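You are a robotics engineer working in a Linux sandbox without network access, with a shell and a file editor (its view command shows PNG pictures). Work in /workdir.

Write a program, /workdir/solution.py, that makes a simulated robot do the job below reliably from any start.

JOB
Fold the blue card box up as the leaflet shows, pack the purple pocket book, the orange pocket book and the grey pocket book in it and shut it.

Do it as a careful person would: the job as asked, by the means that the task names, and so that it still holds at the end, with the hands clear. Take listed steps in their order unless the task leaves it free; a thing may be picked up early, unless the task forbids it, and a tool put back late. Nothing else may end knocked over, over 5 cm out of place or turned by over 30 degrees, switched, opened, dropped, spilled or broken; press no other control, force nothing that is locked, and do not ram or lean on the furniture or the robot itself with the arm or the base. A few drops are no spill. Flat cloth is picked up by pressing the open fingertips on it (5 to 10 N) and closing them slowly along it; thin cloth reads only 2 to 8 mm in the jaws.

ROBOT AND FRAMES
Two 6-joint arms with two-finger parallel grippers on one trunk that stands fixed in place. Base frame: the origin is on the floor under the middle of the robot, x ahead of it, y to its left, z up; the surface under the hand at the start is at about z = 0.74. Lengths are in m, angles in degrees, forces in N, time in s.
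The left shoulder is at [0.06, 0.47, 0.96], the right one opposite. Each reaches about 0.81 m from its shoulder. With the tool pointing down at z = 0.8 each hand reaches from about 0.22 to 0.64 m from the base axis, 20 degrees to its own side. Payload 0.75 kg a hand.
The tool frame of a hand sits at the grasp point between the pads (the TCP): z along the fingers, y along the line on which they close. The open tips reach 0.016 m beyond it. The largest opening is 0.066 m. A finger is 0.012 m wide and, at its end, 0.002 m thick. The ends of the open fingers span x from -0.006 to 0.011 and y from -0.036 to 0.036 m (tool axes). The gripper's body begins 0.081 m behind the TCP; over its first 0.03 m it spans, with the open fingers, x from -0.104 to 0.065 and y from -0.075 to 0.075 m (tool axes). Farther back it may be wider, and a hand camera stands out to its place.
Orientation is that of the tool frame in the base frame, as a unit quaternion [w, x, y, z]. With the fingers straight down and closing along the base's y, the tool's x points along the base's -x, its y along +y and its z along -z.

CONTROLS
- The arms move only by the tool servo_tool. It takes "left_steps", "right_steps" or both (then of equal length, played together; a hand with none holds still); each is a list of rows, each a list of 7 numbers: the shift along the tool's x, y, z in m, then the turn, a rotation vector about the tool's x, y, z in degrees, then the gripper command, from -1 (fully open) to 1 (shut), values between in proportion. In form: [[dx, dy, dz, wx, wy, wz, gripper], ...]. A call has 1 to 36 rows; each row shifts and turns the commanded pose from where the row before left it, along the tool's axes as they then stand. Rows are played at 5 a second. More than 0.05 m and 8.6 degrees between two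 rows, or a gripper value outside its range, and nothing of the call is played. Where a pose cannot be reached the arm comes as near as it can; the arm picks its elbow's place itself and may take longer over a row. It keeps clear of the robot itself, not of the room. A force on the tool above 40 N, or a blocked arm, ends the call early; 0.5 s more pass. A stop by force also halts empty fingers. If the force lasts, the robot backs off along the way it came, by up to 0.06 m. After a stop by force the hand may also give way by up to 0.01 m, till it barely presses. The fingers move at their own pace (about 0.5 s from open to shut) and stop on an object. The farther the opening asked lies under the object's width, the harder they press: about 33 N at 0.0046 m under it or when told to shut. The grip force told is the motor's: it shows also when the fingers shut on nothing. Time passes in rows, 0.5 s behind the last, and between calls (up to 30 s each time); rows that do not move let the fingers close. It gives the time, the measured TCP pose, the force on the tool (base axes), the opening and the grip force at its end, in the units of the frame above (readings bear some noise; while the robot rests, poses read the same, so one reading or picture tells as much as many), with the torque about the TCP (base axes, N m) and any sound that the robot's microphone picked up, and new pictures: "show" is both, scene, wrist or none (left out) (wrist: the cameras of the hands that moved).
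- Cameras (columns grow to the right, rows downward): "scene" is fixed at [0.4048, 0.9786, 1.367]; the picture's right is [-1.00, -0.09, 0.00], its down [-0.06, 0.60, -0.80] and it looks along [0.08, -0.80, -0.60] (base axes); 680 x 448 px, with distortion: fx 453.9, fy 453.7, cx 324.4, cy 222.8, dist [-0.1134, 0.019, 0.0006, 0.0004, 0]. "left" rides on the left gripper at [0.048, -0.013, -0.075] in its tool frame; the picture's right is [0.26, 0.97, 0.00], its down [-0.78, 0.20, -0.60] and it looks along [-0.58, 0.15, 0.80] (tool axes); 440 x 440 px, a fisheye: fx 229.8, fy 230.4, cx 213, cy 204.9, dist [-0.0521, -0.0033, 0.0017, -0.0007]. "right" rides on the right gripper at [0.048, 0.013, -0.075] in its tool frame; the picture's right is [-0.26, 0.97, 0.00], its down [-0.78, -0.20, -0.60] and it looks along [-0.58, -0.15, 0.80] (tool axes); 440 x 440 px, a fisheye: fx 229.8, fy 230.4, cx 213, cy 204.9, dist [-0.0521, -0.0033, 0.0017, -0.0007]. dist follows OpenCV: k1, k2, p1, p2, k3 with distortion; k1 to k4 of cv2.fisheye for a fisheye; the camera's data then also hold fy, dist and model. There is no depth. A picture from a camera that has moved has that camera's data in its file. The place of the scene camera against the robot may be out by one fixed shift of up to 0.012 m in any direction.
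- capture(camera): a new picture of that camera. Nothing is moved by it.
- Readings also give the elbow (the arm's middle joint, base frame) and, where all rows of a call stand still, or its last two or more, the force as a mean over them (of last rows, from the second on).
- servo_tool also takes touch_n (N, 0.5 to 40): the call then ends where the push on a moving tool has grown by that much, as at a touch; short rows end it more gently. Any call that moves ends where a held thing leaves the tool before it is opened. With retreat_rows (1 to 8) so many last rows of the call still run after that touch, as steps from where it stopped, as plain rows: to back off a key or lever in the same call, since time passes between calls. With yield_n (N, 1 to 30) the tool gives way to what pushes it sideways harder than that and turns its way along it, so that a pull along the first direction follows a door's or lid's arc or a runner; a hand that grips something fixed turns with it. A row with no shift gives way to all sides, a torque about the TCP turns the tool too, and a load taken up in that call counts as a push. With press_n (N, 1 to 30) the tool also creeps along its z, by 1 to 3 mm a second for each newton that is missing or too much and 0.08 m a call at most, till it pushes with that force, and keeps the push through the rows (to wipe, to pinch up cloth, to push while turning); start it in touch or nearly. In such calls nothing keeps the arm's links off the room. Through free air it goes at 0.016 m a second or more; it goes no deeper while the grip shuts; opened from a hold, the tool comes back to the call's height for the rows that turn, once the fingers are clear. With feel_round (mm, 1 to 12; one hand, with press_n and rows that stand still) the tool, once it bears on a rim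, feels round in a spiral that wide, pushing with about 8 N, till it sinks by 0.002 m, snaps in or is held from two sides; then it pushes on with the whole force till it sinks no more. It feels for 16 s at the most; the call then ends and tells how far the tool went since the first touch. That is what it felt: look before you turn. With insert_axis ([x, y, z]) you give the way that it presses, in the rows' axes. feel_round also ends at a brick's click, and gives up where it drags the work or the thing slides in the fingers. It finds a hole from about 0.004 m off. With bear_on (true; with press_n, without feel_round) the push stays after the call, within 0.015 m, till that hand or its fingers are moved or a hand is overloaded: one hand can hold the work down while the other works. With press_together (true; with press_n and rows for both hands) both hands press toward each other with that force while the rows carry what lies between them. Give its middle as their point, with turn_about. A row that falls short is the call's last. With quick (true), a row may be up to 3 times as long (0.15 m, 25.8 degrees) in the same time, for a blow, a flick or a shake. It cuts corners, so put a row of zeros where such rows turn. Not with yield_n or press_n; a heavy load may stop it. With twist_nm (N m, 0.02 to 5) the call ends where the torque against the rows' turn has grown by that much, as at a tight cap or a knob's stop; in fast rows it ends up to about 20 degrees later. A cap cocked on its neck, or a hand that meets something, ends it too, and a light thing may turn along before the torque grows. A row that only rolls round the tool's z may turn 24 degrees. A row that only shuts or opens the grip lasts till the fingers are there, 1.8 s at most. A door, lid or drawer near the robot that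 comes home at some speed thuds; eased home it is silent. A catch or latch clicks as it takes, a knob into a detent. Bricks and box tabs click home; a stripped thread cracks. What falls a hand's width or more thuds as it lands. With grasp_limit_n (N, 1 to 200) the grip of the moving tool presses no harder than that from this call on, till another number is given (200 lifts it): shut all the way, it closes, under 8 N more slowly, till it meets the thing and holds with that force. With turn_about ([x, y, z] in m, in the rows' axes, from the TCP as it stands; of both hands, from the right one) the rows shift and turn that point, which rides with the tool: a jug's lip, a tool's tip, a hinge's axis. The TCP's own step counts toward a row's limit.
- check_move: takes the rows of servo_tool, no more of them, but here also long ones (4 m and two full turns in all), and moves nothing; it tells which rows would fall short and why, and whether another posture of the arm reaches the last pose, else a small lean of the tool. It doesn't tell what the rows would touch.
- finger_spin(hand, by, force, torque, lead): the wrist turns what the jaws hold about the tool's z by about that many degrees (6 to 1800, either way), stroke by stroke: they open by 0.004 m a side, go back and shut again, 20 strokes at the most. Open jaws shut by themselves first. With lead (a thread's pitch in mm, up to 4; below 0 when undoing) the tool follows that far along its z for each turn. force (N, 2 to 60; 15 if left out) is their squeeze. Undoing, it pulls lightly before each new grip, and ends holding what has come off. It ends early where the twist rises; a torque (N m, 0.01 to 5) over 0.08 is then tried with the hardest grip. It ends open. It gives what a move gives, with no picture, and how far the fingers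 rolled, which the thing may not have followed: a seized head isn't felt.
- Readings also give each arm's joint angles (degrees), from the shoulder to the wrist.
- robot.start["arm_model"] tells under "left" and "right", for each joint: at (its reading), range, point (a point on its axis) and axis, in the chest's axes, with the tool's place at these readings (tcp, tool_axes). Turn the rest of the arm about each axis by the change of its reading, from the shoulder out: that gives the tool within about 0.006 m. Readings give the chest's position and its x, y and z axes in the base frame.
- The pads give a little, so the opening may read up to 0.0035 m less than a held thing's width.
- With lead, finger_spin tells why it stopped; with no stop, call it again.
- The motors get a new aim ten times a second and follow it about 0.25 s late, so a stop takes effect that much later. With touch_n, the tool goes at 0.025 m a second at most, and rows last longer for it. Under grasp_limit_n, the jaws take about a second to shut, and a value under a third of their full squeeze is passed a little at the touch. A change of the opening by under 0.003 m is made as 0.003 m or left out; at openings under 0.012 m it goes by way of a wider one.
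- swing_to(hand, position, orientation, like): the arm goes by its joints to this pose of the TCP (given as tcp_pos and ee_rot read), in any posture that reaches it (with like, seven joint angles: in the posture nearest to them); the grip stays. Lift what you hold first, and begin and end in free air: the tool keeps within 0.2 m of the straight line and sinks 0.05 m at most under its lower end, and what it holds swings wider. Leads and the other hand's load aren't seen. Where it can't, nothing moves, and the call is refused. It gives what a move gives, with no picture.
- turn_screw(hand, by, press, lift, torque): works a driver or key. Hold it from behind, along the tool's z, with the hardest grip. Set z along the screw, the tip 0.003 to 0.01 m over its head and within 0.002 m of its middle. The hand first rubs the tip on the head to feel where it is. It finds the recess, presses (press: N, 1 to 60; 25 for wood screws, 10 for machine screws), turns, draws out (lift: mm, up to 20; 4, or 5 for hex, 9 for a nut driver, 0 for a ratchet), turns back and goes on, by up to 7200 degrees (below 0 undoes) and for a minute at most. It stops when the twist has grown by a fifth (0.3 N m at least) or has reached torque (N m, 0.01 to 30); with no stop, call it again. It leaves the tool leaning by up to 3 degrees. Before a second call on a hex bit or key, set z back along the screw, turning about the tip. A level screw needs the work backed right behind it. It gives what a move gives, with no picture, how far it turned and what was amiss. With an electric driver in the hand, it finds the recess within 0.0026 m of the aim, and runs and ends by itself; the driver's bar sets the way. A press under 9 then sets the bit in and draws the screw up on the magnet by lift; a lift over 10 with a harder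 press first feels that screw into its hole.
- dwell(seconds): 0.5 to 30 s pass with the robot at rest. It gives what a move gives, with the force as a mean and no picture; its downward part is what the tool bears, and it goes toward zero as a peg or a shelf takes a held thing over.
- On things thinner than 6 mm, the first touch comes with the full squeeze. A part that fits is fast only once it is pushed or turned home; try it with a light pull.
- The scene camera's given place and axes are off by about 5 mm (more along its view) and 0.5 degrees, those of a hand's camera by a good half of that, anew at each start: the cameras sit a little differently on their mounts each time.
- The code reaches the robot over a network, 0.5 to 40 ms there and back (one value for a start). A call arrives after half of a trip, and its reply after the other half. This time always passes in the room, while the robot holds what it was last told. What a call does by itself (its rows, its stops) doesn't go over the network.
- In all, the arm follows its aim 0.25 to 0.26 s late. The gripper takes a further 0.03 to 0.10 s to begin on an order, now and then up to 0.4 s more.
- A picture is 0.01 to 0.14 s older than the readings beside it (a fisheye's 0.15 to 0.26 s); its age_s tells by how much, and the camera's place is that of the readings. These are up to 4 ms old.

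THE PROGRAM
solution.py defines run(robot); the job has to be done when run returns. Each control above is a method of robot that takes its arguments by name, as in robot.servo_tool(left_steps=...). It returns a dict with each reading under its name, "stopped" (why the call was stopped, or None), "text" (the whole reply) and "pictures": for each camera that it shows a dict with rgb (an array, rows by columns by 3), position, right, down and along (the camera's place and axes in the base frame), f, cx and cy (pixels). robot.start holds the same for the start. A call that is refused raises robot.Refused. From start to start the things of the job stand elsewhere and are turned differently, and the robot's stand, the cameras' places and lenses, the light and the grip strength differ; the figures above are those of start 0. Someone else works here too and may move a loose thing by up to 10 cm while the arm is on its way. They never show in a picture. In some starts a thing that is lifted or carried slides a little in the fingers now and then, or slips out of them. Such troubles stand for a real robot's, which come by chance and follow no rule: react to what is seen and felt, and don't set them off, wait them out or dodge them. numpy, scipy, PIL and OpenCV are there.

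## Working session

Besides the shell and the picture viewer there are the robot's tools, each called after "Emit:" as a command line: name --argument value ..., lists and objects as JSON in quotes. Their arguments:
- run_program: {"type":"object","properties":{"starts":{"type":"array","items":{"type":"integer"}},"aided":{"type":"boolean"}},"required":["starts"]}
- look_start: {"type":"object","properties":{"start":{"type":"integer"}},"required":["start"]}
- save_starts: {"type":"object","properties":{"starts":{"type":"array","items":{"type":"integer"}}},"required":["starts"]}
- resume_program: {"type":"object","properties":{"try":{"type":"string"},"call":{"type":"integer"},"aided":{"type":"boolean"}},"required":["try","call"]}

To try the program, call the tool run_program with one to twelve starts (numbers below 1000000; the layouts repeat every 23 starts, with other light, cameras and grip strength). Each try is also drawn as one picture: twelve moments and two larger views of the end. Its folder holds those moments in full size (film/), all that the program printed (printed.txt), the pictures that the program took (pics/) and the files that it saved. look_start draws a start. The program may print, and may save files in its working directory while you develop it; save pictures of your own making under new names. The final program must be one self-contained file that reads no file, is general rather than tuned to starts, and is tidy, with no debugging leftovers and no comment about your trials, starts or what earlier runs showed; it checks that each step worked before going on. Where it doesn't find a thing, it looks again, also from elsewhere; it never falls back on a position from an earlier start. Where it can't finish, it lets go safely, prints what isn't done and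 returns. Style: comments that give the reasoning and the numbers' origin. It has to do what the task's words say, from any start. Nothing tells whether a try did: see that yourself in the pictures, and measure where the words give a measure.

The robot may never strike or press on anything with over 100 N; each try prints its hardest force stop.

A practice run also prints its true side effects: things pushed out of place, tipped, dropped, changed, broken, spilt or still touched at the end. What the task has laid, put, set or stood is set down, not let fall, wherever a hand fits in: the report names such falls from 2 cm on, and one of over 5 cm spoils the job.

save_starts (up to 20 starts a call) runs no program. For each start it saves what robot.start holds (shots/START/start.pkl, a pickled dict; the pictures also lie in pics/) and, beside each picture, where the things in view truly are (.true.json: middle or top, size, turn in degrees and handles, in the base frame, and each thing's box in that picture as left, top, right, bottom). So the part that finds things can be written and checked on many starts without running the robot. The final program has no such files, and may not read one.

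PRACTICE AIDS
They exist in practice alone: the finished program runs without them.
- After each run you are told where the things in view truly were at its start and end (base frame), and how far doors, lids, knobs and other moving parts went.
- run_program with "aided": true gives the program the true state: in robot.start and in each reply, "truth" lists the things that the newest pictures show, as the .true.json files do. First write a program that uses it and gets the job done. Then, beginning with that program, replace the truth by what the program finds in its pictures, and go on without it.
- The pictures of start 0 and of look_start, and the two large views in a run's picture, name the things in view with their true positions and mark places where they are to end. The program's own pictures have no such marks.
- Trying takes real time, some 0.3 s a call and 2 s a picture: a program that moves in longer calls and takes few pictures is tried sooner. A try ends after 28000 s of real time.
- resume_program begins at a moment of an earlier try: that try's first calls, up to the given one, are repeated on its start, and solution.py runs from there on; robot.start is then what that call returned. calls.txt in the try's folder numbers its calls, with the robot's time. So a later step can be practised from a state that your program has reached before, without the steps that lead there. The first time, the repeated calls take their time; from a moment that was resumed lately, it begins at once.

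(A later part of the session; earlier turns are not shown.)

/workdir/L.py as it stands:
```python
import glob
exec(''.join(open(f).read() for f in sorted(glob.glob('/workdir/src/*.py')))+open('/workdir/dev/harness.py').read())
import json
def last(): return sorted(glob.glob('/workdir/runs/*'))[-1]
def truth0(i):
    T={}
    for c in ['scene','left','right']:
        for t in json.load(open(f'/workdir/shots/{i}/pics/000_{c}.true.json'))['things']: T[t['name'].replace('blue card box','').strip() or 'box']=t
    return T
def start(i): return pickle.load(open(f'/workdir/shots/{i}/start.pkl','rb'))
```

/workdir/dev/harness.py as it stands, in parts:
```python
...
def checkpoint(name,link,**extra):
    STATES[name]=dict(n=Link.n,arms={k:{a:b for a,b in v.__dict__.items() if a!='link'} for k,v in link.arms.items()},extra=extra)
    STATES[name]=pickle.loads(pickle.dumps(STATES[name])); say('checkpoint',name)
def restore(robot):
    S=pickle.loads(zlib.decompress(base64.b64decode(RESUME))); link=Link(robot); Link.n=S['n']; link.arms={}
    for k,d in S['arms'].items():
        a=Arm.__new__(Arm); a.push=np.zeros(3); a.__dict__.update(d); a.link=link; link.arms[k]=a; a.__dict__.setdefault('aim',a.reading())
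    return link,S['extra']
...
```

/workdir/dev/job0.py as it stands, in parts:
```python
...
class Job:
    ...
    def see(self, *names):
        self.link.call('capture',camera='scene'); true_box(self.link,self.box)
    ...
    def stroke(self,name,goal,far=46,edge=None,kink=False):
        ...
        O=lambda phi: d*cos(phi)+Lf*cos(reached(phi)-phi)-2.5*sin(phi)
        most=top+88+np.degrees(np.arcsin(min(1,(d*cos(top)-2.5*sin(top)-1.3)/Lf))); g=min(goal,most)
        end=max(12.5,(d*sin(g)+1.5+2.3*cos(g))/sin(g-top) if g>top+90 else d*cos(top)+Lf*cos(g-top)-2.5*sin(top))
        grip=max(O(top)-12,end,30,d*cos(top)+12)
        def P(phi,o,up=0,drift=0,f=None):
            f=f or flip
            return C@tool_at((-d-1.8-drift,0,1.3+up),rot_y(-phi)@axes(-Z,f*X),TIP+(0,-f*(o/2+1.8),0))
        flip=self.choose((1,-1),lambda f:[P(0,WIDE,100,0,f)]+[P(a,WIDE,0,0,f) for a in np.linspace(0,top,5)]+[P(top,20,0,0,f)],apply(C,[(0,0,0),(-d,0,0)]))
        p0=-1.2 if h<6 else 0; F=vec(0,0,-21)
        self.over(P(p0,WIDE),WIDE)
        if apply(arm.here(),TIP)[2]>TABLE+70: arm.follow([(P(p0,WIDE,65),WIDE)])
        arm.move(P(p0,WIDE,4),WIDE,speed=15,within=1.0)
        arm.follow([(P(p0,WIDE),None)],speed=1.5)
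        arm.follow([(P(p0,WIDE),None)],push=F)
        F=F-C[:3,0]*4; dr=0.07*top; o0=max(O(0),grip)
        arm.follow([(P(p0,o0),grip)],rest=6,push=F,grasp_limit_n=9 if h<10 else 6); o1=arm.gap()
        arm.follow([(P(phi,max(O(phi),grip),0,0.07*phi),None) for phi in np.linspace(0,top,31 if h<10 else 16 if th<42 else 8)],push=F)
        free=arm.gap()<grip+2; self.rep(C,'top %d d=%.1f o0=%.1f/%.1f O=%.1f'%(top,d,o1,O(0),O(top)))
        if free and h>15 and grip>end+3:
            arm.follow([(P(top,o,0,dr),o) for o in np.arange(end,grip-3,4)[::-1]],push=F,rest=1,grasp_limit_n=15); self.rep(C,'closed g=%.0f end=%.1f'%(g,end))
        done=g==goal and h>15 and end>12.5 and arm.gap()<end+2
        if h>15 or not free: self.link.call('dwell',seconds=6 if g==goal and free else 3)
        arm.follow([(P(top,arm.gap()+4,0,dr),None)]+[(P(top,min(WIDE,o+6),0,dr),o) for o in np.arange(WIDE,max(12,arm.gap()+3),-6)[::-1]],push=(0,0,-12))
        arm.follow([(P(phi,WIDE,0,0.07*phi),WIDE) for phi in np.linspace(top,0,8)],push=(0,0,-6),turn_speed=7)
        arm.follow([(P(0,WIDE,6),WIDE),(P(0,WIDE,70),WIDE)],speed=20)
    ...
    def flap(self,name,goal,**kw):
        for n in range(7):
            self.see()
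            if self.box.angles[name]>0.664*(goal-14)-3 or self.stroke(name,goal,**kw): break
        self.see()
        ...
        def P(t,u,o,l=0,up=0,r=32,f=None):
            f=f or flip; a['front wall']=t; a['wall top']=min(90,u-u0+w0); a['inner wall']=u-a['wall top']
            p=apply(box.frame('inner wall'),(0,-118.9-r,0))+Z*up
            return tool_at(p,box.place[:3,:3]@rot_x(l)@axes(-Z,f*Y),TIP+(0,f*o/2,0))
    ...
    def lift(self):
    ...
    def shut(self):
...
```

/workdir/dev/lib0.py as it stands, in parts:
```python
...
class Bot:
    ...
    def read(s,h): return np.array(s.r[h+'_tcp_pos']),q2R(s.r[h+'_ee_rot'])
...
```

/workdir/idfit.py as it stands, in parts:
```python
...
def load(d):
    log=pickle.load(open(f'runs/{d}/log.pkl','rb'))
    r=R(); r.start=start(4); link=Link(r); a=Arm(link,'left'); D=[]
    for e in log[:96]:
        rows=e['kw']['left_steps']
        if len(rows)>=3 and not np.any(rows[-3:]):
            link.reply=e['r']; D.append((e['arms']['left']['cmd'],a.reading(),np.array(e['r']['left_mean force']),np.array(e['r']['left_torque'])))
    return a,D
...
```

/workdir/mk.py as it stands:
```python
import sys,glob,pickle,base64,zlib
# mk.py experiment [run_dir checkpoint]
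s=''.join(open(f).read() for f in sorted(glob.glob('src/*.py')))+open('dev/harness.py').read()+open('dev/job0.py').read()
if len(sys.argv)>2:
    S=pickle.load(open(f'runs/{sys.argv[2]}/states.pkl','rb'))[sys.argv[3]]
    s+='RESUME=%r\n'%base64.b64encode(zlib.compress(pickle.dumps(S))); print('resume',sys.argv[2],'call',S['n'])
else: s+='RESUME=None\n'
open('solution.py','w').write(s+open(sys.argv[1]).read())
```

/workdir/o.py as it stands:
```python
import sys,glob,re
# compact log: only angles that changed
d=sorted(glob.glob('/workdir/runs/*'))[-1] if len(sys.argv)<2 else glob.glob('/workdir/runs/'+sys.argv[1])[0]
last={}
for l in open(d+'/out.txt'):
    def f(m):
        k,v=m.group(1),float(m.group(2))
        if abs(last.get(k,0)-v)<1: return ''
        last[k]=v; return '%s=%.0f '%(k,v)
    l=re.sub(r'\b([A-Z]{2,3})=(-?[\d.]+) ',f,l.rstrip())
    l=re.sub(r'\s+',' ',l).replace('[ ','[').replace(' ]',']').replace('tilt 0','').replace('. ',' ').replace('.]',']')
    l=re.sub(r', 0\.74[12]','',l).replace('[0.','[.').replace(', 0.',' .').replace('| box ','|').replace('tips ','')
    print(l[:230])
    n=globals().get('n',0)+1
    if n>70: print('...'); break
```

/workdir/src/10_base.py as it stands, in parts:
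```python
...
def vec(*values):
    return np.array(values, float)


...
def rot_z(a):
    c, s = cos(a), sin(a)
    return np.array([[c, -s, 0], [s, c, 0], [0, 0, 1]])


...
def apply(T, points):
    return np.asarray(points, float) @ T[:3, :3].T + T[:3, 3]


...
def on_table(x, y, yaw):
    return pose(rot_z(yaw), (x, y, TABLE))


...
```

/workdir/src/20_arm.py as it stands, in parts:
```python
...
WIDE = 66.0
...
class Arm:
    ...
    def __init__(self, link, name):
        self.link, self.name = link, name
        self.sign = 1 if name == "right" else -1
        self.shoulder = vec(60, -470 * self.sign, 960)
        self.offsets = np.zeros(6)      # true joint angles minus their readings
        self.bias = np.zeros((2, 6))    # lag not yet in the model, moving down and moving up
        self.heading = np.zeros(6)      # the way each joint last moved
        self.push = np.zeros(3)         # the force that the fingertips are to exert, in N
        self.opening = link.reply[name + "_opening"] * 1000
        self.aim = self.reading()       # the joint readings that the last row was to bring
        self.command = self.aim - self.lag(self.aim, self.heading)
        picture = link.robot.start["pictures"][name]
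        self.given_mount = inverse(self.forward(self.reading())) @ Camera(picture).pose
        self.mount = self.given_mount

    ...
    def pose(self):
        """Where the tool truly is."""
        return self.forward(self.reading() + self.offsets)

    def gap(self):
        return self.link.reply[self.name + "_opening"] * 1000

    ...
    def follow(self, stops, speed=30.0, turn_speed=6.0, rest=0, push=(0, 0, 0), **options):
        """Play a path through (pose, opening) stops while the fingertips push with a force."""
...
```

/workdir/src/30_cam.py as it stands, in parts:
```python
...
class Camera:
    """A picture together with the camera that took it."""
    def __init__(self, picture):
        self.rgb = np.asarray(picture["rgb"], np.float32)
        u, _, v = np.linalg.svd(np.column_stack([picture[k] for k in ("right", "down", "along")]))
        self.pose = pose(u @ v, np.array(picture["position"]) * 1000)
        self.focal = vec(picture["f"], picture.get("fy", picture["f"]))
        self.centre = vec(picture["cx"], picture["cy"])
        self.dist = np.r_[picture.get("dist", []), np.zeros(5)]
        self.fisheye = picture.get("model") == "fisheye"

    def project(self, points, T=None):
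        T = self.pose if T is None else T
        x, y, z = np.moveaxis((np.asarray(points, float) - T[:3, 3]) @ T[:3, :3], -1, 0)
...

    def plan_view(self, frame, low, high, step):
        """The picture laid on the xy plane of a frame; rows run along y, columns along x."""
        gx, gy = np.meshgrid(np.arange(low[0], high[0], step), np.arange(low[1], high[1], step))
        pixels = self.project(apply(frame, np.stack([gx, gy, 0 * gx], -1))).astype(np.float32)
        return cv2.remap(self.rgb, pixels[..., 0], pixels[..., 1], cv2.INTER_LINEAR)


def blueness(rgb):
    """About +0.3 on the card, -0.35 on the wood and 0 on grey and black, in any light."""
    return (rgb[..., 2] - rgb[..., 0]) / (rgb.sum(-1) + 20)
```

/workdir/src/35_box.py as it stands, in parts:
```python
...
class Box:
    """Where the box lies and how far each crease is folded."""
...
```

Emit:
resume_program --try "052_start4" --call 472 --aided true

```text
start 4: the program ran to its end; ended at 850 s after 65 calls; force stops 0; side effects: none; picture: runs/054_start4/film.png
truly, at the start (base frame, m): blue card box middle [0.367, 0.157, 0.741], turned -74.0 degrees; purple pocket book middle [0.413, -0.101, 0.748], turned 72.0 degrees; blue card box inside top [0.369, 0.157, 0.743], turned -74.0 degrees; orange pocket book middle [0.335, -0.221, 0.748], turned 152.0 degrees; grey pocket book middle [0.337, -0.456, 0.748], turned 105.0 degrees; blue card box right front ear middle [0.318, 0.006, 0.741], turned to -0.0 degrees (shut 90.0, open 0.0); blue card box right side middle [0.404, 0.031, 0.741], turned to 0.0 degrees (shut 90.0, open 0.0); blue card box front wall middle [0.283, 0.132, 0.741], turned to -0.0 degrees (shut 90.0, open 0.0); blue card box wall top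 middle [0.256, 0.124, 0.741], turned to -0.0 degrees (shut 90.0, open 0.0); blue card box inner wall middle [0.231, 0.117, 0.741], turned to -0.0 degrees (shut 90.0, open 0.0); blue card box right back ear middle [0.488, 0.056, 0.741], turned to 0.0 degrees (shut 90.0, open 0.0); blue card box back wall middle [0.452, 0.182, 0.741], turned to -0.0 degrees (shut 90.0, open 0.0); blue card box left front ear middle [0.244, 0.257, 0.741], turned to -0.0 degrees (shut 90.0, open 0.0); blue card box left side middle [0.33, 0.282, 0.741], turned to 0.0 degrees (shut 90.0, open 0.0); letter i block middle [0.245, -0.217, 0.752], turned -88.0 degrees; blue card box right lid wing middle [0.568, 0.091, 0.741], turned to 0.0 degrees (shut 90.0, open 0.0)
truly, at the end (base frame, m): blue card box middle [0.316, 0.257, 0.741], turned -96.0 degrees; purple pocket book middle [0.324, 0.254, 0.751], turned 84.0 degrees; blue card box inside top [0.318, 0.256, 0.743], turned -96.0 degrees; orange pocket book middle [0.335, -0.221, 0.748], turned 152.0 degrees; grey pocket book middle [0.337, -0.456, 0.748], turned 105.0 degrees; blue card box lid flap middle [0.563, 0.231, 0.749], turned to 22.3 degrees (shut 90.0, open 0.0); blue card box lid middle [0.486, 0.239, 0.741], turned to -0.0 degrees (shut 90.0, open 0.0); blue card box right lid wing middle [0.478, 0.137, 0.759], turned to 90.4 degrees (shut 90.0, open 0.0); blue card box left lid wing middle [0.5, 0.339, 0.759], turned to 94.2 degrees (shut 90.0, open 0.0); blue card box back wall middle [0.404, 0.247, 0.741], turned to 0.0 degrees (shut 90.0, open 0.0); blue card box right back ear middle [0.372, 0.171, 0.765], turned to 81.4 degrees (shut 90.0, open 0.0); blue card box left back ear middle [0.389, 0.329, 0.765],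 turned to 79.8 degrees (shut 90.0, open 0.0); blue card box right side middle [0.305, 0.151, 0.766], turned to 91.4 degrees (shut 90.0, open 0.0); blue card box left side middle [0.327, 0.363, 0.766], turned to 90.1 degrees (shut 90.0, open 0.0); blue card box inner wall middle [0.259, 0.263, 0.766], turned to 88.8 degrees (shut 90.0, open 0.0); blue card box wall top middle [0.255, 0.263, 0.79], turned to 90.3 degrees (shut 90.0, open 0.0)
truly, parts that move: blue card box right front ear turns from 90 (shut) to 0 (open) degrees: -0 at the start, -0 to -0 on the way, -0 at the end; blue card box right side turns from 90 (shut) to 0 (open) degrees: 0 at the start, 0 to 91.4 on the way, 91.4 at the end; blue card box front wall turns from 90 (shut) to 0 (open) degrees: -0 at the start, -0 to 89.4 on the way, 89.4 at the end; blue card box wall top turns from 90 (shut) to 0 (open) degrees: -0 at the start, -0 to 90.3 on the way, 90.3 at the end; blue card box inner wall turns from 90 (shut) to 0 (open) degrees: -0 at the start, -0 to 88.8 on the way, 88.8 at the end; blue card box right back ear turns from 90 (shut) to 0 (open) degrees: 0 at the start, 0 to 81.5 on the way, 81.4 at the end; blue card box back wall turns from 90 (shut) to 0 (open) degrees: -0 at the start, -0 to -0 on the way, 0 at the end; blue card box left front ear turns from 90 (shut) to 0 (open) degrees: -0 at the start, -0 to -0 on the way, -0 at the end
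```

```bash
cd /workdir && python3 o.py
```

```text
#489 -3.2 10 5 o65.5 f0 x-20.5/44.9 z1.6/-1.8 a-0 | o58.0 f4 x-20.3/37.7 z1.1/-1.7 a0 | o57.4 f7 x-22.1/35.2 z1.1/0.7 a4 | o57.1 f9 x-22.0/35.1 z1.1/3.6 a8
#489 o57.1 f8 x-23.3/33.7 z1.1/5.2 a10 | o57.0 f8 x-23.4/33.2 z1.3/7.3 a13 | o56.9 f8 x-23.4/33.0 z1.2/8.3 a15 | o56.9 f8 x-23.5/32.8 z1.2/9.2 a16
#506 -2.6 10 5 o65.7 f0 x-22.2/43.5 z1.1/-1.7 a0 | o61.6 f6 x-23.5/38.0 z1.1/-1.7 a0 | o61.5 f6 x-23.4/38.1 z1.0/0.6 a4 | o61.3 f8 x-23.6/37.7 z0.9/3.5 a8
#506 o61.1 f8 x-24.5/36.4 z1.1/5.6 a11 | o61.1 f8 x-25.0/35.8 z1.1/7.3 a14 | o60.7 f10 x-25.7/34.5 z1.2/8.9 a16 | o60.7 f10 x-25.8/34.3 z1.1/9.7 a17
#520 -2.0 10 5 o65.8 f0 x-20.8/45.0 z1.0/-1.2 a1 | o60.7 f4 x-22.5/38.2 z0.9/-1.1 a1 | o60.6 f3 x-23.2/37.4 z1.0/0.6 a4 | o60.1 f9 x-23.4/36.6 z1.0/3.2 a8
#520 o60.1 f9 x-24.8/35.2 z1.0/5.1 a10 | o60.0 f8 x-24.7/35.0 z1.0/7.3 a14 | o59.8 f9 x-24.7/34.7 z1.0/8.3 a15 | o59.7 f9 x-24.6/34.5 z1.3/9.5 a16
#535 -2.0 10 5 o65.8 f0 x-23.5/42.2 z1.0/-1.6 a2 | o63.8 f6 x-23.7/40.0 z1.0/-1.6 a2 | o63.4 f6 x-24.4/39.0 z1.1/0.7 a5 | o63.1 f9 x-24.6/38.5 z0.9/3.6 a10
#535 o63.0 f8 x-26.0/36.9 z1.3/6.0 a13 | o62.5 f9 x-26.1/35.8 z1.1/10.3 a20 | o61.6 f8 x-26.1/33.9 z1.1/15.2 a27 | o60.0 f8 x-26.1/30.6 z1.4/21.2 a37 | o55.9 f8 x-25.3/23.4 z1.9/29.3 a53
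```

```bash
cd /workdir && python3 - <<'EOF'
s=open('dev/job0.py').read()
s=s.replace("p0=-1.2 if h<6 else 0;","p0=-2.3 if h<6 else 0;")
s=s.replace("""        arm.follow([(P(p0,WIDE),None)],push=F)
        F=F-C[:3,0]*4; dr=0.07*top; o0=max(O(0),grip)
        arm.follow([(P(p0,o0),grip)],rest=6,push=F,grasp_limit_n=9 if h<10 else 6); o1=arm.gap()
""","""        arm.follow([(P(p0,WIDE),None)],push=-Z*11)
        dr=0.07*top; o0=max(O(0),grip)
        arm.follow([(P(p0,o0),grip)],rest=6,push=-Z*11,grasp_limit_n=5); o1=arm.gap()
        arm.follow([(P(0,o0),None)],push=F,turn_speed=1.2); F=F-C[:3,0]*3
""").replace("16 if th<42 else 8)],push=F)","16 if th<42 else 8)],push=F,grasp_limit_n=9 if h<10 else 6)")
open('dev/job0.py','w').write(s)
EOF
cat > dev/e15.py <<'EOF'
def main(robot):
    link,ex=restore(robot); L=link.arms['left']; J=Job(link,L,Box(ex['box'])); a=J.box.angles; J.locked=True; J.first=on_table(367,157,-74)
    J.flap('lid flap',140)
    checkpoint('flap',link,box=J.box.place)
    J.lift()
    checkpoint('lifted',link,box=J.box.place); J.see()
    if a['back wall']>25: J.shut()
EOF
python3 mk.py dev/e15.py 052_start4 packed
```

```text
resume 052_start4 call 472
```

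Emit:
resume_program --try "052_start4" --call 472 --aided true

```text
start 4: the program ran to its end; ended at 863 s after 49 calls; force stops 0; side effects: none; picture: runs/055_start4/film.png
truly, at the start (base frame, m): blue card box middle [0.367, 0.157, 0.741], turned -74.0 degrees; purple pocket book middle [0.413, -0.101, 0.748], turned 72.0 degrees; blue card box inside top [0.369, 0.157, 0.743], turned -74.0 degrees; orange pocket book middle [0.335, -0.221, 0.748], turned 152.0 degrees; grey pocket book middle [0.337, -0.456, 0.748], turned 105.0 degrees; blue card box right front ear middle [0.318, 0.006, 0.741], turned to -0.0 degrees (shut 90.0, open 0.0); blue card box right side middle [0.404, 0.031, 0.741], turned to 0.0 degrees (shut 90.0, open 0.0); blue card box front wall middle [0.283, 0.132, 0.741], turned to -0.0 degrees (shut 90.0, open 0.0); blue card box wall top middle [0.256, 0.124, 0.741], turned to -0.0 degrees (shut 90.0, open 0.0); blue card box inner wall middle [0.231, 0.117, 0.741], turned to -0.0 degrees (shut 90.0, open 0.0); blue card box right back ear middle [0.488, 0.056, 0.741], turned to 0.0 degrees (shut 90.0, open 0.0); blue card box back wall middle [0.452, 0.182, 0.741], turned to -0.0 degrees (shut 90.0, open 0.0); blue card box left front ear middle [0.244, 0.257, 0.741], turned to -0.0 degrees (shut 90.0, open 0.0); blue card box left side middle [0.33, 0.282, 0.741], turned to 0.0 degrees (shut 90.0, open 0.0); letter i block middle [0.245, -0.217, 0.752], turned -88.0 degrees; blue card box right lid wing middle [0.568, 0.091, 0.741], turned to 0.0 degrees (shut 90.0, open 0.0)
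truly, at the end (base frame, m): blue card box middle [0.31, 0.256, 0.741], turned -96.0 degrees; purple pocket book middle [0.296, 0.255, 0.751], turned 84.0 degrees; blue card box inside top [0.312, 0.256, 0.743], turned -96.0 degrees; orange pocket book middle [0.335, -0.221, 0.748], turned 152.0 degrees; grey pocket book middle [0.337, -0.456, 0.748], turned 105.0 degrees; blue card box lid middle [0.48, 0.238, 0.742], turned to 0.0 degrees (shut 90.0, open 0.0); blue card box lid flap middle [0.541, 0.232, 0.761], turned to 83.3 degrees (shut 90.0, open 0.0); blue card box back wall middle [0.398, 0.247, 0.741], turned to 0.0 degrees (shut 90.0, open 0.0); blue card box right back ear middle [0.366, 0.171, 0.765], turned to 81.4 degrees (shut 90.0, open 0.0); blue card box left back ear middle [0.384, 0.329, 0.765], turned to 79.7 degrees (shut 90.0, open 0.0); blue card box right lid wing middle [0.472, 0.137, 0.759], turned to 90.3 degrees (shut 90.0, open 0.0); blue card box left lid wing middle [0.494, 0.338, 0.759], turned to 94.2 degrees (shut 90.0, open 0.0); blue card box right side middle [0.299, 0.151, 0.766], turned to 91.4 degrees (shut 90.0, open 0.0); blue card box left side middle [0.321, 0.362, 0.766], turned to 90.1 degrees (shut 90.0, open 0.0); blue card box wall top middle [0.249, 0.262, 0.79], turned to 90.3 degrees (shut 90.0, open 0.0); blue card box inner wall middle [0.253, 0.262, 0.766], turned to 88.8 degrees (shut 90.0, open 0.0)
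truly, parts that move: blue card box right front ear turns from 90 (shut) to 0 (open) degrees: -0 at the start, -0 to -0 on the way, -0 at the end; blue card box right side turns from 90 (shut) to 0 (open) degrees: 0 at the start, 0 to 91.4 on the way, 91.4 at the end; blue card box front wall turns from 90 (shut) to 0 (open) degrees: -0 at the start, -0 to 89.4 on the way, 89.4 at the end; blue card box wall top turns from 90 (shut) to 0 (open) degrees: -0 at the start, -0 to 90.3 on the way, 90.3 at the end; blue card box inner wall turns from 90 (shut) to 0 (open) degrees: -0 at the start, -0 to 88.8 on the way, 88.8 at the end; blue card box right back ear turns from 90 (shut) to 0 (open) degrees: 0 at the start, 0 to 81.5 on the way, 81.4 at the end; blue card box back wall turns from 90 (shut) to 0 (open) degrees: -0 at the start, -0.1 to 3.9 on the way, 0 at the end; blue card box left front ear turns from 90 (shut) to 0 (open) degrees: -0 at the start, -0 to -0 on the way, -0 at the end
```

```bash
cd /workdir && python3 o.py
```

```text
#486 top 45 d=21.9 o0=57.8/61.0 O=49.6 [-21.7 1.4 2.5] [10.5 1.6 35.4] open 46.0 6.5 F [5 -1 21] LS=90 RS=91 LBE=80 RBE=82 WT=90 IW=89 FL=66 LW=94 RW=90 |[.324 .257] -96 
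#490 FL=35 |[.324 .257] -96 
#502 top 45 d=28.0 o0=61.1/60.1 O=18.0 [-28.3 0 1.9] [-7.4 0.3 23.5] open 30.1 0.1 F [4 -1 21] FL=119 |[.324 .257] -97 
#503 closed g=140 end=17.8 [-28.1 -0.1 2.2] [-16.9 0.1 13.7] open 16.1 0.2 F [3 -1 20] FL=145 |[.324 .257] -97 
#507 FL=83 |[.325 .257] -96 
#508 checkpoint flap
#512 grip [-0.9 229.2 24] [-0.9 231 23.8] open 1.8 32.3 F [-0 0 2] |[.322 .257] -96 
#513 lift [-0.6 211.3 63.3] [-0.6 212.8 64.4] open 1.8 33.0 F [4 5 -4] BW=4 LID=4 FL=113 |[.323 .254 .747] -96 tilt 5
#514 lift [-1.8 195.5 104.1] [-1.8 196.8 105.4] open 1.8 32.5 F [2 5 -3] FL=114 |[.319 .256 .756] -96 tilt 13
#515 lift [-0.9 146.2 157.4] [-0.9 147.5 158.7] open 1.8 32.9 F [2 5 -4] FL=103 |[.289 .258 .767] -95 tilt 26
#516 lift [.5 63.5 187.5] [.5 64.8 188.8] open 1.8 33.0 F [4 4 -3] BW=1 LID=2 FL=89 |[.244 .264 .748] -96 tilt 44
#518 back [.2 169.8 141.1] [.2 171.1 142.4] open 1.8 32.5 F [-3 -5 1] BW=2 LID=3 FL=108 |[.304 .257 .766] -96 tilt 23
#520 FL=83 |[.31 .256] -96 
#520 checkpoint lifted
```

```bash
cd /workdir && python3 - <<'EOF'
from L import *
ims=[]
for i in (0,5,8,10,13,17):
    s=start(i); ims.append(np.asarray(s['pictures']['right']['rgb']))
im=np.vstack([np.hstack(ims[:3]),np.hstack(ims[3:])]); cv2.imwrite('v/a.png',im[...,::-1])
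for i in range(23):
    T=truth0(i); b=np.array(T['box']['centre'][:2])
    o=sorted([(np.linalg.norm(np.array(t['centre'][:2])-b),k,t) for k,t in T.items() if 'card box' not in t['name'] and 'pocket book' not in k and 'centre' in t],key=lambda v:v[0])
    print(i,b,'; '.join('%s %d,%d h%d'%(k.replace(' block','').replace('letter ',''),t['centre'][0]*1000,t['centre'][1]*1000,t['size'][2]*1000) for d,k,t in o[:2]),'| maxh',max([t['size'][2] for d,k,t in o]+[0]))
EOF
```

```text
0 [0.43 0.38] i 288,-1 h23 | maxh 0.023
1 [0.4  0.33] i 315,-20 h23 | maxh 0.023
2 [0.44 0.25] i 285,-87 h23; r 523,-240 h23 | maxh 0.023
3 [0.44 0.25] i 343,-133 h23 | maxh 0.023
4 [0.37 0.16] i 245,-217 h23 | maxh 0.023
5 [0.38 0.41] i 304,-28 h23 | maxh 0.023
6 [0.37 0.4 ] i 277,-29 h23 | maxh 0.023
7 [0.37 0.18] i 269,-209 h23 | maxh 0.023
8 [0.47 0.05] i 280,-232 h23; r 520,-383 h23 | maxh 0.023
9 [0.41 0.23]  | maxh 0
10 [0.53 0.3 ] i 305,-87 h23 | maxh 0.023
11 [0.35 0.35] i 295,-70 h23 | maxh 0.023
12 [0.35 0.14] i 278,-211 h23; r 508,-375 h23 | maxh 0.023
13 [0.47 0.32] i 272,-63 h23 | maxh 0.023
14 [0.42 0.3 ] i 303,-101 h23 | maxh 0.023
15 [0.38 0.32] i 295,-25 h23; r 534,-177 h23 | maxh 0.023
16 [0.43 0.3 ] i 279,-60 h23 | maxh 0.023
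17 [0.42 0.37] i 307,-75 h23 | maxh 0.023
18 [0.41 0.3 ] i 272,-43 h23; r 503,-206 h23 | maxh 0.023
19 [0.39 0.12] i 324,-253 h23 | maxh 0.023
20 [0.44 0.27] i 338,-141 h23 | maxh 0.023
21 [0.5  0.34]  | maxh 0
22 [0.4  0.18] i 262,-199 h23 | maxh 0.023
```

View /workdir/v/a.png

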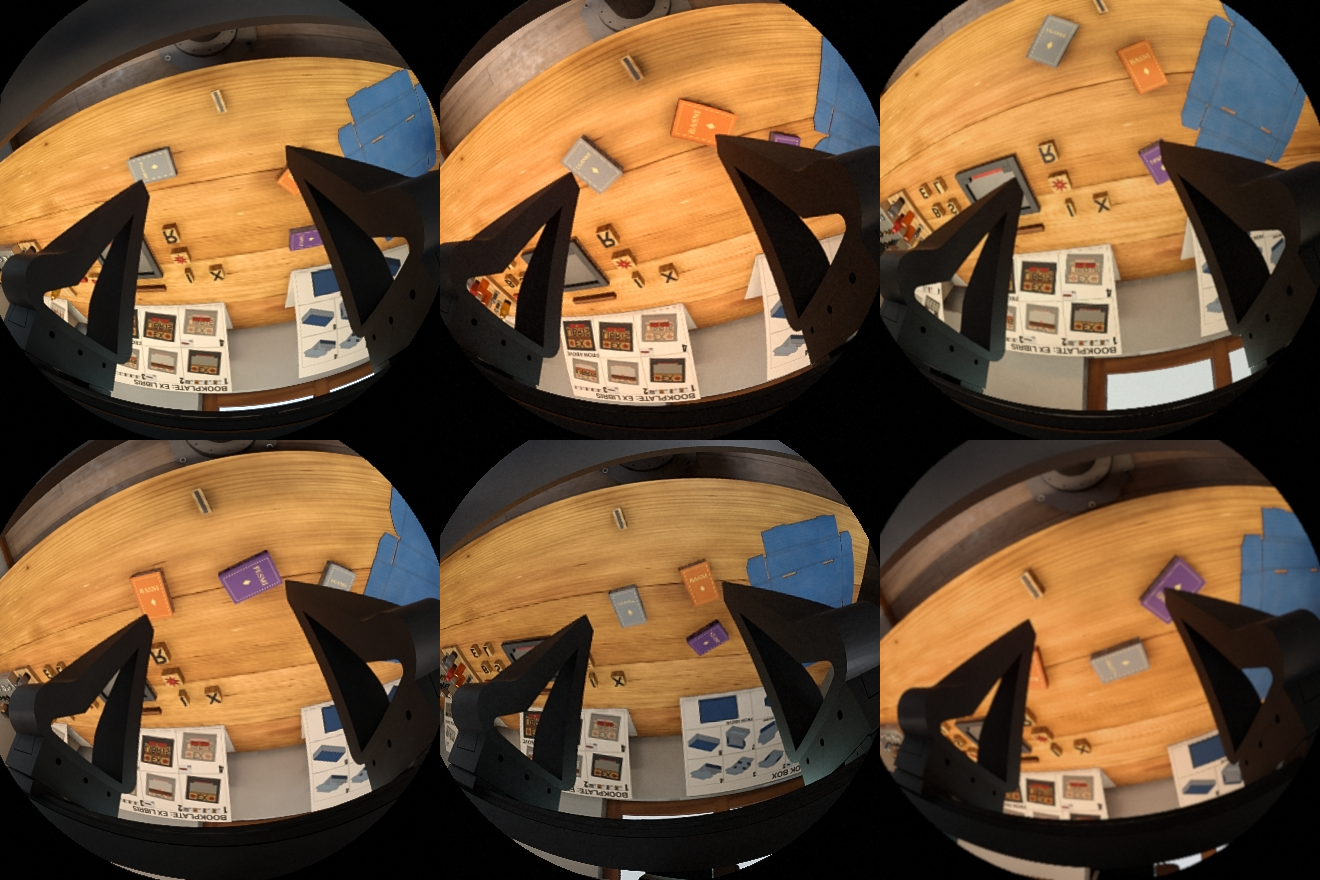

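```bash
cd /workdir && grep -n "ear(" dev/e*.py | cut -c1-200; cat > t2.py <<'EOF'
from L import *
rows={}
for i in range(23):
    s=start(i)
    for c in ('right','scene'):
        cam=Camera(s['pictures'][c]); rgb=cam.rgb
        w=(blueness(rgb)<-0.15)&(rgb.sum(-1)>200); wood=np.median(rgb[w],0)
        rows.setdefault((c,'wood'),[]).append(wood)
        b=(blueness(rgb)>0.15)&(rgb.sum(-1)>150)
        def feat(m):
            l=np.log((m+5)/(wood+5)); return [l[0]-l[1],l[2]-l[1],l.mean()]
        if b.sum()>500: rows.setdefault((c,'blue'),[]).append(feat(np.median(rgb[b],0)))
        for t in json.load(open(f'shots/{i}/pics/000_{c}.true.json'))['things']:
            if 'pocket' in t['name']:
                k=[v for kk,v in t.items() if 'box' in kk or 'pix' in kk][0]; x,y=int((k[0]+k[2])/2),int((k[1]+k[3])/2); r=max(2,int(min(k[2]-k[0],k[3]-k[1])/4))
                p=rgb[y-r:y+r+1,x-r:x+r+1].reshape(-1,3)
                if len(p) and np.percentile(p.sum(1),10)>110: rows.setdefault((c,t['name'][:6]),[]).append(feat(np.median(p,0)))
for k in sorted(rows): v=np.array(rows[k]); print(k,len(v),*np.percentile(v,[0,15,50,85,100],axis=0).T)
EOF
python3 t2.py
```

```text
dev/e13.py:5:    J.ear('right front ear',148,0); J.ear('right back ear',148,4); J.ear('left back ear',148,7); J.ear('left front ear',148,4)
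dev/e14.py:6:    for n in ('right front','right back','left back','left front'): J.ear(n+' ear',143,5 if 'back' in n else 3)Traceback (most recent call last):
  File "/workdir/t2.py", line 15, in <module>
    k=[v for kk,v in t.items() if 'box' in kk or 'pix' in kk][0]; x,y=int((k[0]+k[2])/2),int((k[1]+k[3])/2); r=max(2,int(min(k[2]-k[0],k[3]-k[1])/4))
      ~~~~~~~~~~~~~~~~~~~~~~~~~~~~~~~~~~~~~~~~~~~~~~~~~~~~~~~^^^
IndexError: list index out of range
```

```bash
cd /workdir && python3 -c "
import json;d=json.load(open('shots/0/pics/000_right.true.json'));print([(k,str(v)[:230]) for k,v in d.items()])"
```

```text
[('time_s', '0.0'), ('things', "[{'name': 'blue card box', 'centre': [0.435, 0.379, 0.741], 'size': [0.213, 0.128, 0.003], 'yaw': -69.0, 'tilt': 0, 'foot_top_z': [0.74, 0.743], 'box': [347, 79, 432, 179]}, {'name': 'purple pocket book', 'centre': [0.607, 0.123, ")]
```

```bash
cd /workdir && sed -i "s/if 'pocket' in t\['name'\]:/if 'pocket' in t['name'] and 'box' in t:/" t2.py && python3 t2.py
```

```text
('right', 'blue') 23 [-0.78 -0.77 -0.73 -0.68 -0.63] [0.71 0.84 0.89 0.94 0.94] [-0.43 -0.35 -0.28 -0.24 -0.21]
('right', 'grey p') 21 [-0.34 -0.31 -0.28 -0.25 -0.18] [0.35 0.48 0.53 0.55 0.57] [-0.    0.08  0.13  0.15  0.23]
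('right', 'orange') 22 [0.07 0.09 0.17 0.2  0.25] [-0.18 -0.15 -0.1  -0.01  0.04] [-0.22 -0.15 -0.08 -0.04  0.01]
('right', 'purple') 22 [-0.01  0.01  0.03  0.06  0.1 ] [0.8  0.91 0.99 1.05 1.08] [-0.37 -0.22 -0.18 -0.15 -0.11]
('right', 'wood') 23 [177.  207.1 224.  249.7 254. ] [122.  139.9 157.  177.6 184. ] [61.  70.5 80.  97.4 99. ]
('scene', 'blue') 23 [-0.8  -0.77 -0.73 -0.71 -0.66] [0.8  0.85 0.9  0.93 0.97] [-0.46 -0.41 -0.31 -0.23 -0.15]
('scene', 'grey p') 21 [-0.38 -0.32 -0.29 -0.28 -0.22] [0.43 0.49 0.52 0.54 0.59] [0.   0.13 0.16 0.23 0.35]
('scene', 'orange') 22 [-0.07  0.16  0.18  0.19  0.19] [-0.21 -0.16 -0.13 -0.01  0.11] [-0.22 -0.11 -0.05  0.01  0.14]
('scene', 'purple') 23 [-0.14 -0.01  0.01  0.02  0.06] [0.67 0.9  0.98 1.03 1.06] [-0.24 -0.21 -0.16 -0.09  0.02]
('scene', 'wood') 23 [165.  184.8 215.  236.  249. ] [112.  124.8 147.  166.  176. ] [ 59.   64.3  80.   91.  101. ]
```

```bash
cd /workdir && python3 - <<'EOF'
s=open('src/30_cam.py').read()
s=s.replace('''        self.fisheye = picture.get("model") == "fisheye"
''','''        self.fisheye = picture.get("model") == "fisheye"
        wood = self.rgb[(blueness(self.rgb) < -0.15) & (self.rgb.sum(-1) > 200)]
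        self.wood = np.median(wood, 0) if len(wood) > 200 else vec(220, 155, 80)
''')
s=s.replace('''    def plan_view(''','''    def tint(self, rgb):
        """Red over green, blue over green and brightness, as logarithms relative to the table's."""
        ratio = np.log((rgb + 5) / (self.wood + 5))
        return np.stack([ratio[..., 0] - ratio[..., 1], ratio[..., 2] - ratio[..., 1], ratio.mean(-1)], -1)

    def plan_view(''')
open('src/30_cam.py','w').write(s)
EOF
cat > src/45_books.py <<'EOF'
# ----------------------------------------------------------------------------------------- books

# A book's frame lies in the middle of its underside, with y along its long side.
BOOK = vec(54, 82, 17)
BOOK_CORNERS = np.array([(-1, -1, 0), (1, -1, 0), (1, 1, 0), (-1, 1, 0)]) * BOOK / 2
# The covers' tints (see Camera.tint) and their spread, in the order in which the books are packed.
COVERS = {"purple": ((0.03, 0.98), (0.17, 0.3)), "orange": ((0.21, -0.1), (0.13, 0.3)), "grey": ((-0.28, 0.52), (0.15, 0.22))}
DARK = -0.95


def match_book(evidence, step, yaws):
    """Score, middle (in mm from the image's corner) and yaw of the best book-sized rectangle."""
    half = int(62 / step)
    grid = np.moveaxis(np.mgrid[-half:half + 1, -half:half + 1][::-1], 0, -1) * step
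    best = (-np.inf, None, None)
    for yaw in yaws:
        outside = (np.abs(grid @ rot_z(yaw)[:2, :2]) - BOOK[:2] / 2).max(-1)
        inner = np.clip(0.5 - outside / step, 0, 1)
        template = 2 * inner - np.clip(0.5 - (outside - 9) / step, 0, 1)
        score = cv2.matchTemplate(evidence.astype(np.float32), (template / np.abs(template).sum()).astype(np.float32), cv2.TM_CCORR)
        row, column = np.unravel_index(np.argmax(score), score.shape)
        if score[row, column] > best[0]:
            best = (score[row, column], (vec(column, row) + half) * step, yaw)
    return best


def find_book(camera, colour, frame, reach, step=3.0):
    """The pose of a book that lies on a frame's xy plane, within reach of its origin, and a score.

    The score is near 1 for a whole book in plain view and about 0 where there is none."""
    top = frame @ pose(p=Z * BOOK[2])
    low = -np.asarray(reach, float) * (1, 1) - 66
    tint = camera.tint(camera.plan_view(top, low, -low, step))
    middle, spread = COVERS[colour]

    def evidence(distance):
        # The fingers and the fisheye's rim are black and tell nothing.
        return (2 * np.exp(-(distance ** 2).sum(-1)) - 1) * (tint[..., 2] > DARK)

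    score, spot, yaw = match_book(evidence((tint[..., :2] - middle) / spread), step, np.arange(0, 180, 8))
    # Once more and finely, with this cover's very colour, which tells it from its darker spine.
    low = low + spot - 74
    tint = camera.tint(camera.plan_view(top, low, low + 149, 1.0))
    cover = np.median(tint[52:97, 52:97].reshape(-1, 3), 0)
    _, spot, yaw = match_book(evidence((tint - cover) / (*spread, 0.3)), 1.0, yaw + np.arange(-10, 10.1, 1))
    return frame @ pose(rot_z(yaw), (*(low + spot), 0)), score


EOF
cat > t3.py <<'EOF'
from L import *
res={}
for i in range(23):
    s=start(i)
    for c in ('right','scene'):
        cam=Camera(s['pictures'][c]); T={t['name'].split()[0]:t for t in json.load(open(f'shots/{i}/pics/000_{c}.true.json'))['things'] if 'pocket' in t['name'] and 'box' in t}
        for k in COVERS:
            B,sc=find_book(cam,k,on_table(480,-100,0),(280,500),4.0); px=cam.project(apply(B,(0,0,9)))
            ok=k in T and np.linalg.norm(px-np.reshape(T[k]['box'],(2,2)).mean(0))<14
            res.setdefault((c,k,'ok' if ok else 'bad'),[]).append((round(float(sc),2),i) if not ok else round(float(sc),2))
for k in sorted(res): print(k,sorted(res[k])[:8] if k[2]=='ok' else res[k],max(res[k]))
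EOF
time python3 t3.py
```

```text
('right', 'grey', 'bad') [(0.19, 3), (0.48, 4), (0.62, 6), (0.48, 10), (0.55, 11)] (0.62, 6)
('right', 'grey', 'ok') [0.62, 0.68, 0.72, 0.73, 0.79, 0.81, 0.81, 0.84] 0.9
('right', 'orange', 'bad') [(0.23, 0), (0.23, 1), (0.23, 3), (0.26, 11), (0.16, 12), (0.2, 17), (0.16, 19), (0.19, 21)] (0.26, 11)
('right', 'orange', 'ok') [0.21, 0.25, 0.38, 0.44, 0.47, 0.48, 0.49, 0.51] 0.61
('right', 'purple', 'bad') [(0.19, 5)] (0.19, 5)
('right', 'purple', 'ok') [0.28, 0.39, 0.45, 0.48, 0.51, 0.52, 0.56, 0.56] 0.74
('scene', 'grey', 'bad') [(0.54, 1), (0.57, 2), (0.56, 4), (0.63, 5), (0.57, 7), (0.59, 18), (0.54, 21)] (0.63, 5)
('scene', 'grey', 'ok') [0.67, 0.72, 0.82, 0.82, 0.82, 0.84, 0.85, 0.85] 0.92
('scene', 'orange', 'bad') [(0.28, 3), (0.2, 12), (0.24, 15), (0.2, 17), (0.31, 22)] (0.31, 22)
('scene', 'orange', 'ok') [0.33, 0.36, 0.38, 0.39, 0.4, 0.41, 0.41, 0.42] 0.54
('scene', 'purple', 'bad') [(0.2, 8), (0.17, 9), (0.21, 11)] (0.21, 11)
('scene', 'purple', 'ok') [0.25, 0.25, 0.27, 0.34, 0.44, 0.48, 0.52, 0.53] 0.71
real	0m7.748s
user	0m7.799s
sys	0m0.102s
```

```bash
cd /workdir && cat > t4.py <<'EOF'
from L import *
ims=[]
for i in (0,8,13,4):
    cam=Camera(start(i)['pictures']['right']); p=cam.plan_view(on_table(0,0,0),(150,-550),(800,350),2.5); t=cam.tint(cv2.GaussianBlur(p,(0,0),1))
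    u=np.clip(128+t[...,0]*500,0,255); ims.append(np.vstack([p,np.repeat(u[...,None],3,2)]))
cv2.imwrite('v/a.png',np.hstack(ims)[...,::-1])
EOF
python3 t4.py
```

```text
[ WARN:0@0.329] global loadsave.cpp:1063 imwrite_ Unsupported depth image for selected encoder is fallbacked to CV_8U.
```

View /workdir/v/a.png

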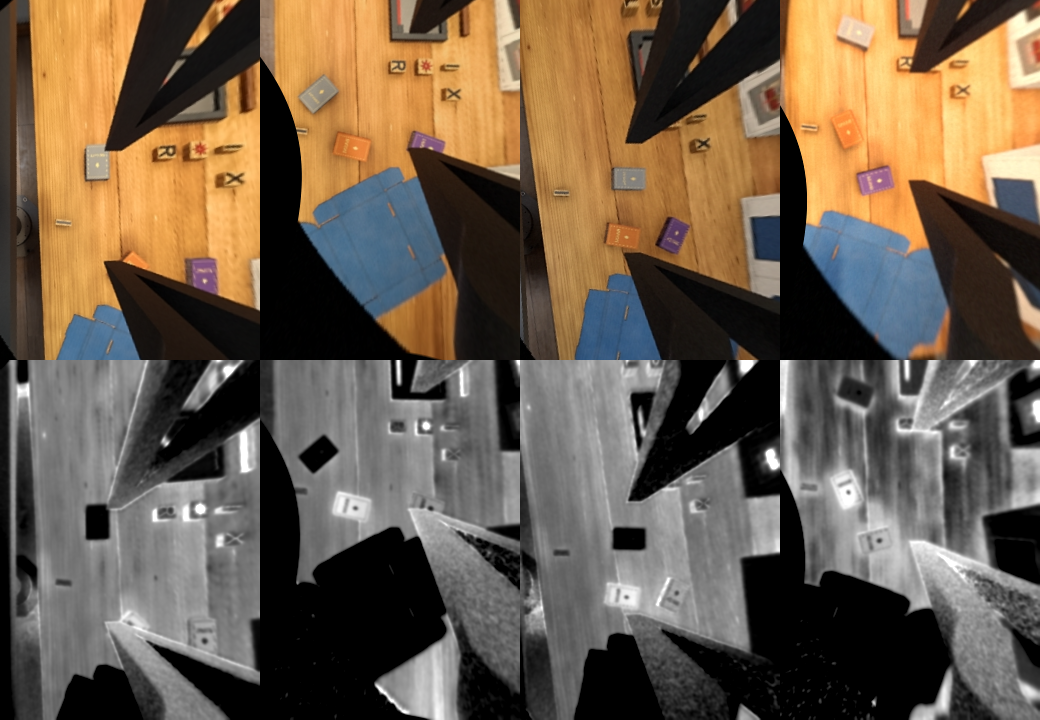

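```bash
cd /workdir && cat > src/45_books.py <<'EOF'
# ----------------------------------------------------------------------------------------- books

# A book's frame lies in the middle of its underside, with y along its long side.
BOOK = vec(54, 82, 17)
BOOK_CORNERS = np.array([(-1, -1, 0), (1, -1, 0), (1, 1, 0), (-1, 1, 0)]) * BOOK / 2
PACKING_ORDER = ("purple", "orange", "grey")
# The first two figures of Camera.tint for each thing, and how much each figure counts.
TINTS = {"wood": (0, 0), "card": (-0.73, 0.89), "purple": (0.03, 0.98), "orange": (0.22, -0.1), "grey": (-0.28, 0.52)}
TINT_WEIGHT = vec(1, 0.6, 0.45)


def colour_masks(tint):
    """Which pixels show which thing. The fingers and the fisheye's rim are black and show none."""
    distance = [(((tint[..., :2] - t) * TINT_WEIGHT[:2]) ** 2).sum(-1) for t in TINTS.values()]
    nearest = np.where(tint[..., 2] > -1.2, np.argmin(distance, 0), len(TINTS))
    return {name: nearest == n for n, name in enumerate([*TINTS, "none"])}


def match_book(cover, ground, step, yaws):
    """The book-sized rectangle with most of `cover` in it and most of `ground` in a band round it.

    Returns its score, its middle in mm from the image's corner, and its yaw."""
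    half = int(62 / step)
    grid = np.moveaxis(np.mgrid[-half:half + 1, -half:half + 1][::-1], 0, -1) * step
    best = (-np.inf, None, None)
    for yaw in yaws:
        outside = (np.abs(grid @ rot_z(yaw)[:2, :2]) - BOOK[:2] / 2).max(-1).astype(np.float32)
        inner = np.clip(0.5 - outside / step, 0, 1)
        band = np.clip(0.5 - (outside - 10) / step, 0, 1) - inner
        score = sum(cv2.matchTemplate(image.astype(np.float32), shape / shape.sum(), cv2.TM_CCORR)
                    for image, shape in ((cover, inner), (ground, band))) - 1
        row, column = np.unravel_index(np.argmax(score), score.shape)
        if score[row, column] > best[0]:
            best = (score[row, column], (vec(column, row) + half) * step, yaw)
    return best


def find_book(camera, colour, frame, reach, step=3.0):
    """The pose of a book that lies on a frame's xy plane, within reach of its origin, and a score.

    The score is near 1 for a whole book in plain view and about 0 where there is none."""
    top = frame @ pose(p=Z * BOOK[2])
    low = -np.asarray(reach, float) * (1, 1) - 66
    masks = colour_masks(camera.tint(camera.plan_view(top, low, -low, step)))
    # Closing fills in the gilt lettering.
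    cover = cv2.morphologyEx(masks[colour].astype(np.uint8), cv2.MORPH_CLOSE, np.ones((3, 3)))
    score, spot, yaw = match_book(np.maximum(cover, 0.4 * masks["none"]),
                                  (masks["wood"] | masks["card"]) + 0.5 * masks["none"], step, np.arange(0, 180, 8))
    # Once more and finely, with this cover's very colour, which tells it from its darker spine.
    low = low + spot - 74
    tint = camera.tint(camera.plan_view(top, low, low + 149, 1.0))
    own = np.median(tint[52:97, 52:97].reshape(-1, 3), 0)
    cover = np.exp(-(((tint - own) * TINT_WEIGHT / 0.16) ** 2).sum(-1))
    _, spot, yaw = match_book(3 * cover, 2 - 2 * cover, 1.0, yaw + np.arange(-10, 10.1, 1))
    return frame @ pose(rot_z(yaw), (*(low + spot), 0)), score


EOF
python3 t3.py
```

```text
Traceback (most recent call last):
  File "/workdir/t3.py", line 7, in <module>
    for k in COVERS:
             ^^^^^^
NameError: name 'COVERS' is not defined
```

```bash
cd /workdir && sed -i 's/COVERS/PACKING_ORDER/' t3.py && python3 t3.py
```

```text
('right', 'grey', 'bad') [(0.65, 6), (0.61, 9), (0.49, 10), (0.56, 11)] (0.65, 6)
('right', 'grey', 'ok') [0.62, 0.73, 0.74, 0.79, 0.8, 0.83, 0.83, 0.83] 0.9
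('right', 'orange', 'bad') [(0.48, 0), (0.59, 1), (0.63, 3), (0.62, 11), (0.19, 12), (0.48, 16), (0.5, 17), (0.33, 19), (0.43, 21)] (0.63, 3)
('right', 'orange', 'ok') [0.34, 0.58, 0.62, 0.64, 0.71, 0.73, 0.77, 0.78] 0.87
('right', 'purple', 'ok') [0.13, 0.37, 0.5, 0.56, 0.57, 0.58, 0.65, 0.65] 0.9
('scene', 'grey', 'bad') [(0.64, 1), (0.65, 4), (0.62, 5), (0.63, 7), (0.69, 18), (0.62, 21)] (0.69, 18)
('scene', 'grey', 'ok') [0.65, 0.65, 0.76, 0.78, 0.8, 0.81, 0.81, 0.82] 0.9
('scene', 'orange', 'bad') [(0.4, 3), (0.36, 12), (0.34, 15), (0.44, 20), (0.49, 22)] (0.49, 22)
('scene', 'orange', 'ok') [0.22, 0.41, 0.57, 0.61, 0.65, 0.65, 0.65, 0.66] 0.83
('scene', 'purple', 'bad') [(0.07, 8), (0.06, 11)] (0.07, 8)
('scene', 'purple', 'ok') [0.12, 0.17, 0.3, 0.36, 0.39, 0.42, 0.43, 0.45] 0.89
```

```bash
cd /workdir && cp -r src src_old && python3 o.py '044*' | cut -c1-150 | head -24; python3 o.py '046*' | cut -c1-150 | head -12
```

```text
#179 top 45 d=9.3 o0=61.9/62.5 O=57.6 [26.4 1.7 36.4] [-9.7 1.6 1.3] open 50.4 0.0 F [9 -6 16] LS=88 RS=86 LFE=82 RFE=84 LBE=81 RBE=82 WT=1 IW=1 |[.39
#182 |[.396 .211] -79 
#189 top 45 d=9.3 o0=60.7/62.4 O=57.3 [29.3 1.6 41.6] [-10.4 1.8 2.7] open 55.5 7.8 F [9 -7 21] WT=42 IW=15 |[.397 .21] -79 
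#193 WT=19 IW=-1 |[.397 .211] -79 
#202 top 45 d=11.5 o0=59.5/62.0 O=53.4 [16.5 1.4 35.6] [-17 1.3 3.3] open 46.5 3.3 F [6 -3 11] WT=47 IW=14 |[.415 .215] -78 
#203 the left arm was stopped in row 8 (left hand): the force on the tool passed its limit at 40 N (the readings are from after the stop); the command
#218 top 45 d=14.3 o0=57.8/61.8 O=49.3 [18.1 0.9 33.8] [-12.2 1.4 3.3] open 43.0 4.0 F [9 -5 16] WT=49 IW=33 |[.433 .211] -78 
#222 WT=25 IW=15 |[.438 .212] -78 
#229 top 45 d=19.8 o0=46.6/61.6 O=37.6 [2.3 -0.4 23.7] [-19.2 -0.5 2.3] open 30.3 0.1 F [10 -6 15] WT=79 IW=31 |[.444 .212] -77 
#230 closed g=135 end=12.5 [-12 0.4 11.1] [-20.2 0.3 2.8] open 11.7 1.4 F [9 -7 18] WT=104 IW=30 |[.446 .212] -77 
#234 WT=61 IW=16 |[.449 .21] -77 
#243 top 35 d=36.0 o0=42.9/50.0 O=28.1 [-1.6 0.3 25.6] [-35.1 0.3 2.1] open 40.9 0.0 F [10 -7 18] WT=91 IW=21 |[.448 .211] -77 
#244 closed g=135 end=25.7 [-13.8 0.6 17.1] [-34.6 0.6 2.1] open 25.6 0.0 F [10 -8 19] WT=114 IW=26 |[.449 .21] -78 
#248 WT=66 IW=16 |[.454 .211] -77 
#249 checkpoint inner
#288 top 45 d=5.0 o0=37.0/44.8 O=38.5 [20.2 -1.3 26] [-3.7 -1.4 2] open 33.8 0.1 F [10 -8 21] LS=83 RS=84 LFE=99 RFE=96 LBE=80 RBE=82 FW=89 WT=63 IW=1
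#292 LFE=82 RFE=84 FW=50 |[.462 .21] -77 
#293 checkpoint front
#297 touch [.5 -114.5 58.1] [.3 -75.1 72.5] open 42.0 0.0 F [1 -1 4] FW=48 WT=64 |[.461 .21] -77 
#298 push [-1.6 -102.2 50.3] [-1.6 -62.7 64.6] open 42.0 0.1 F [-4 -3 3] FW=51 WT=77 |[.462 .211] -77 
#299 push [-1.4 -84.3 45.4] [-1.3 -44.9 59.8] open 42.0 0.1 F [-4 -2 3] LFE=86 FW=60 WT=82 IW=17 |[.468 .212] -77 
#300 push [-0.8 -77.6 44.1] [-0.7 -38.1 58.5] open 42.0 0.1 F [-4 -3 4] LFE=92 RFE=90 FW=65 |[.47 .212] -77 
#301 push [-0.3 -71.4 43.2] [-0.2 -32 57.5] open 42.0 0.1 F [-4 -3 4] LFE=96 RFE=94 FW=68 |[.472 .212] -77 
#302 push [-0.6 -67.3 45] [-0.1 -26.6 55.4] open 42.0 0.0 F [-5 -5 4] LS=85 RS=85 LFE=102 RFE=100 FW=73 |[.473 .212] -77 
#303 push [-0.2 -66.8 44.4] [0 -25.1 48.9] open 42.0 0.1 F [-5 -4 5] LS=91 RS=90 LFE=99 RFE=98 FW=74 WT=89 IW=20 |[.473 .212] -77 
#304 push [-0.2 -63.4 45.1] [-0.1 -23.2 45.5] open 40.2 3.7 F [-7 -5 14] LS=92 RS=92 LFE=102 RFE=101 FW=77 WT=83 IW=30 |[.473 .212] -77 
#305 push [2.5 -60.6 44.4] [2.4 -23.2 45.1] open 37.4 18.0 F [-7 -4 26] FW=79 WT=79 IW=36 |[.474 .211] -76 
```

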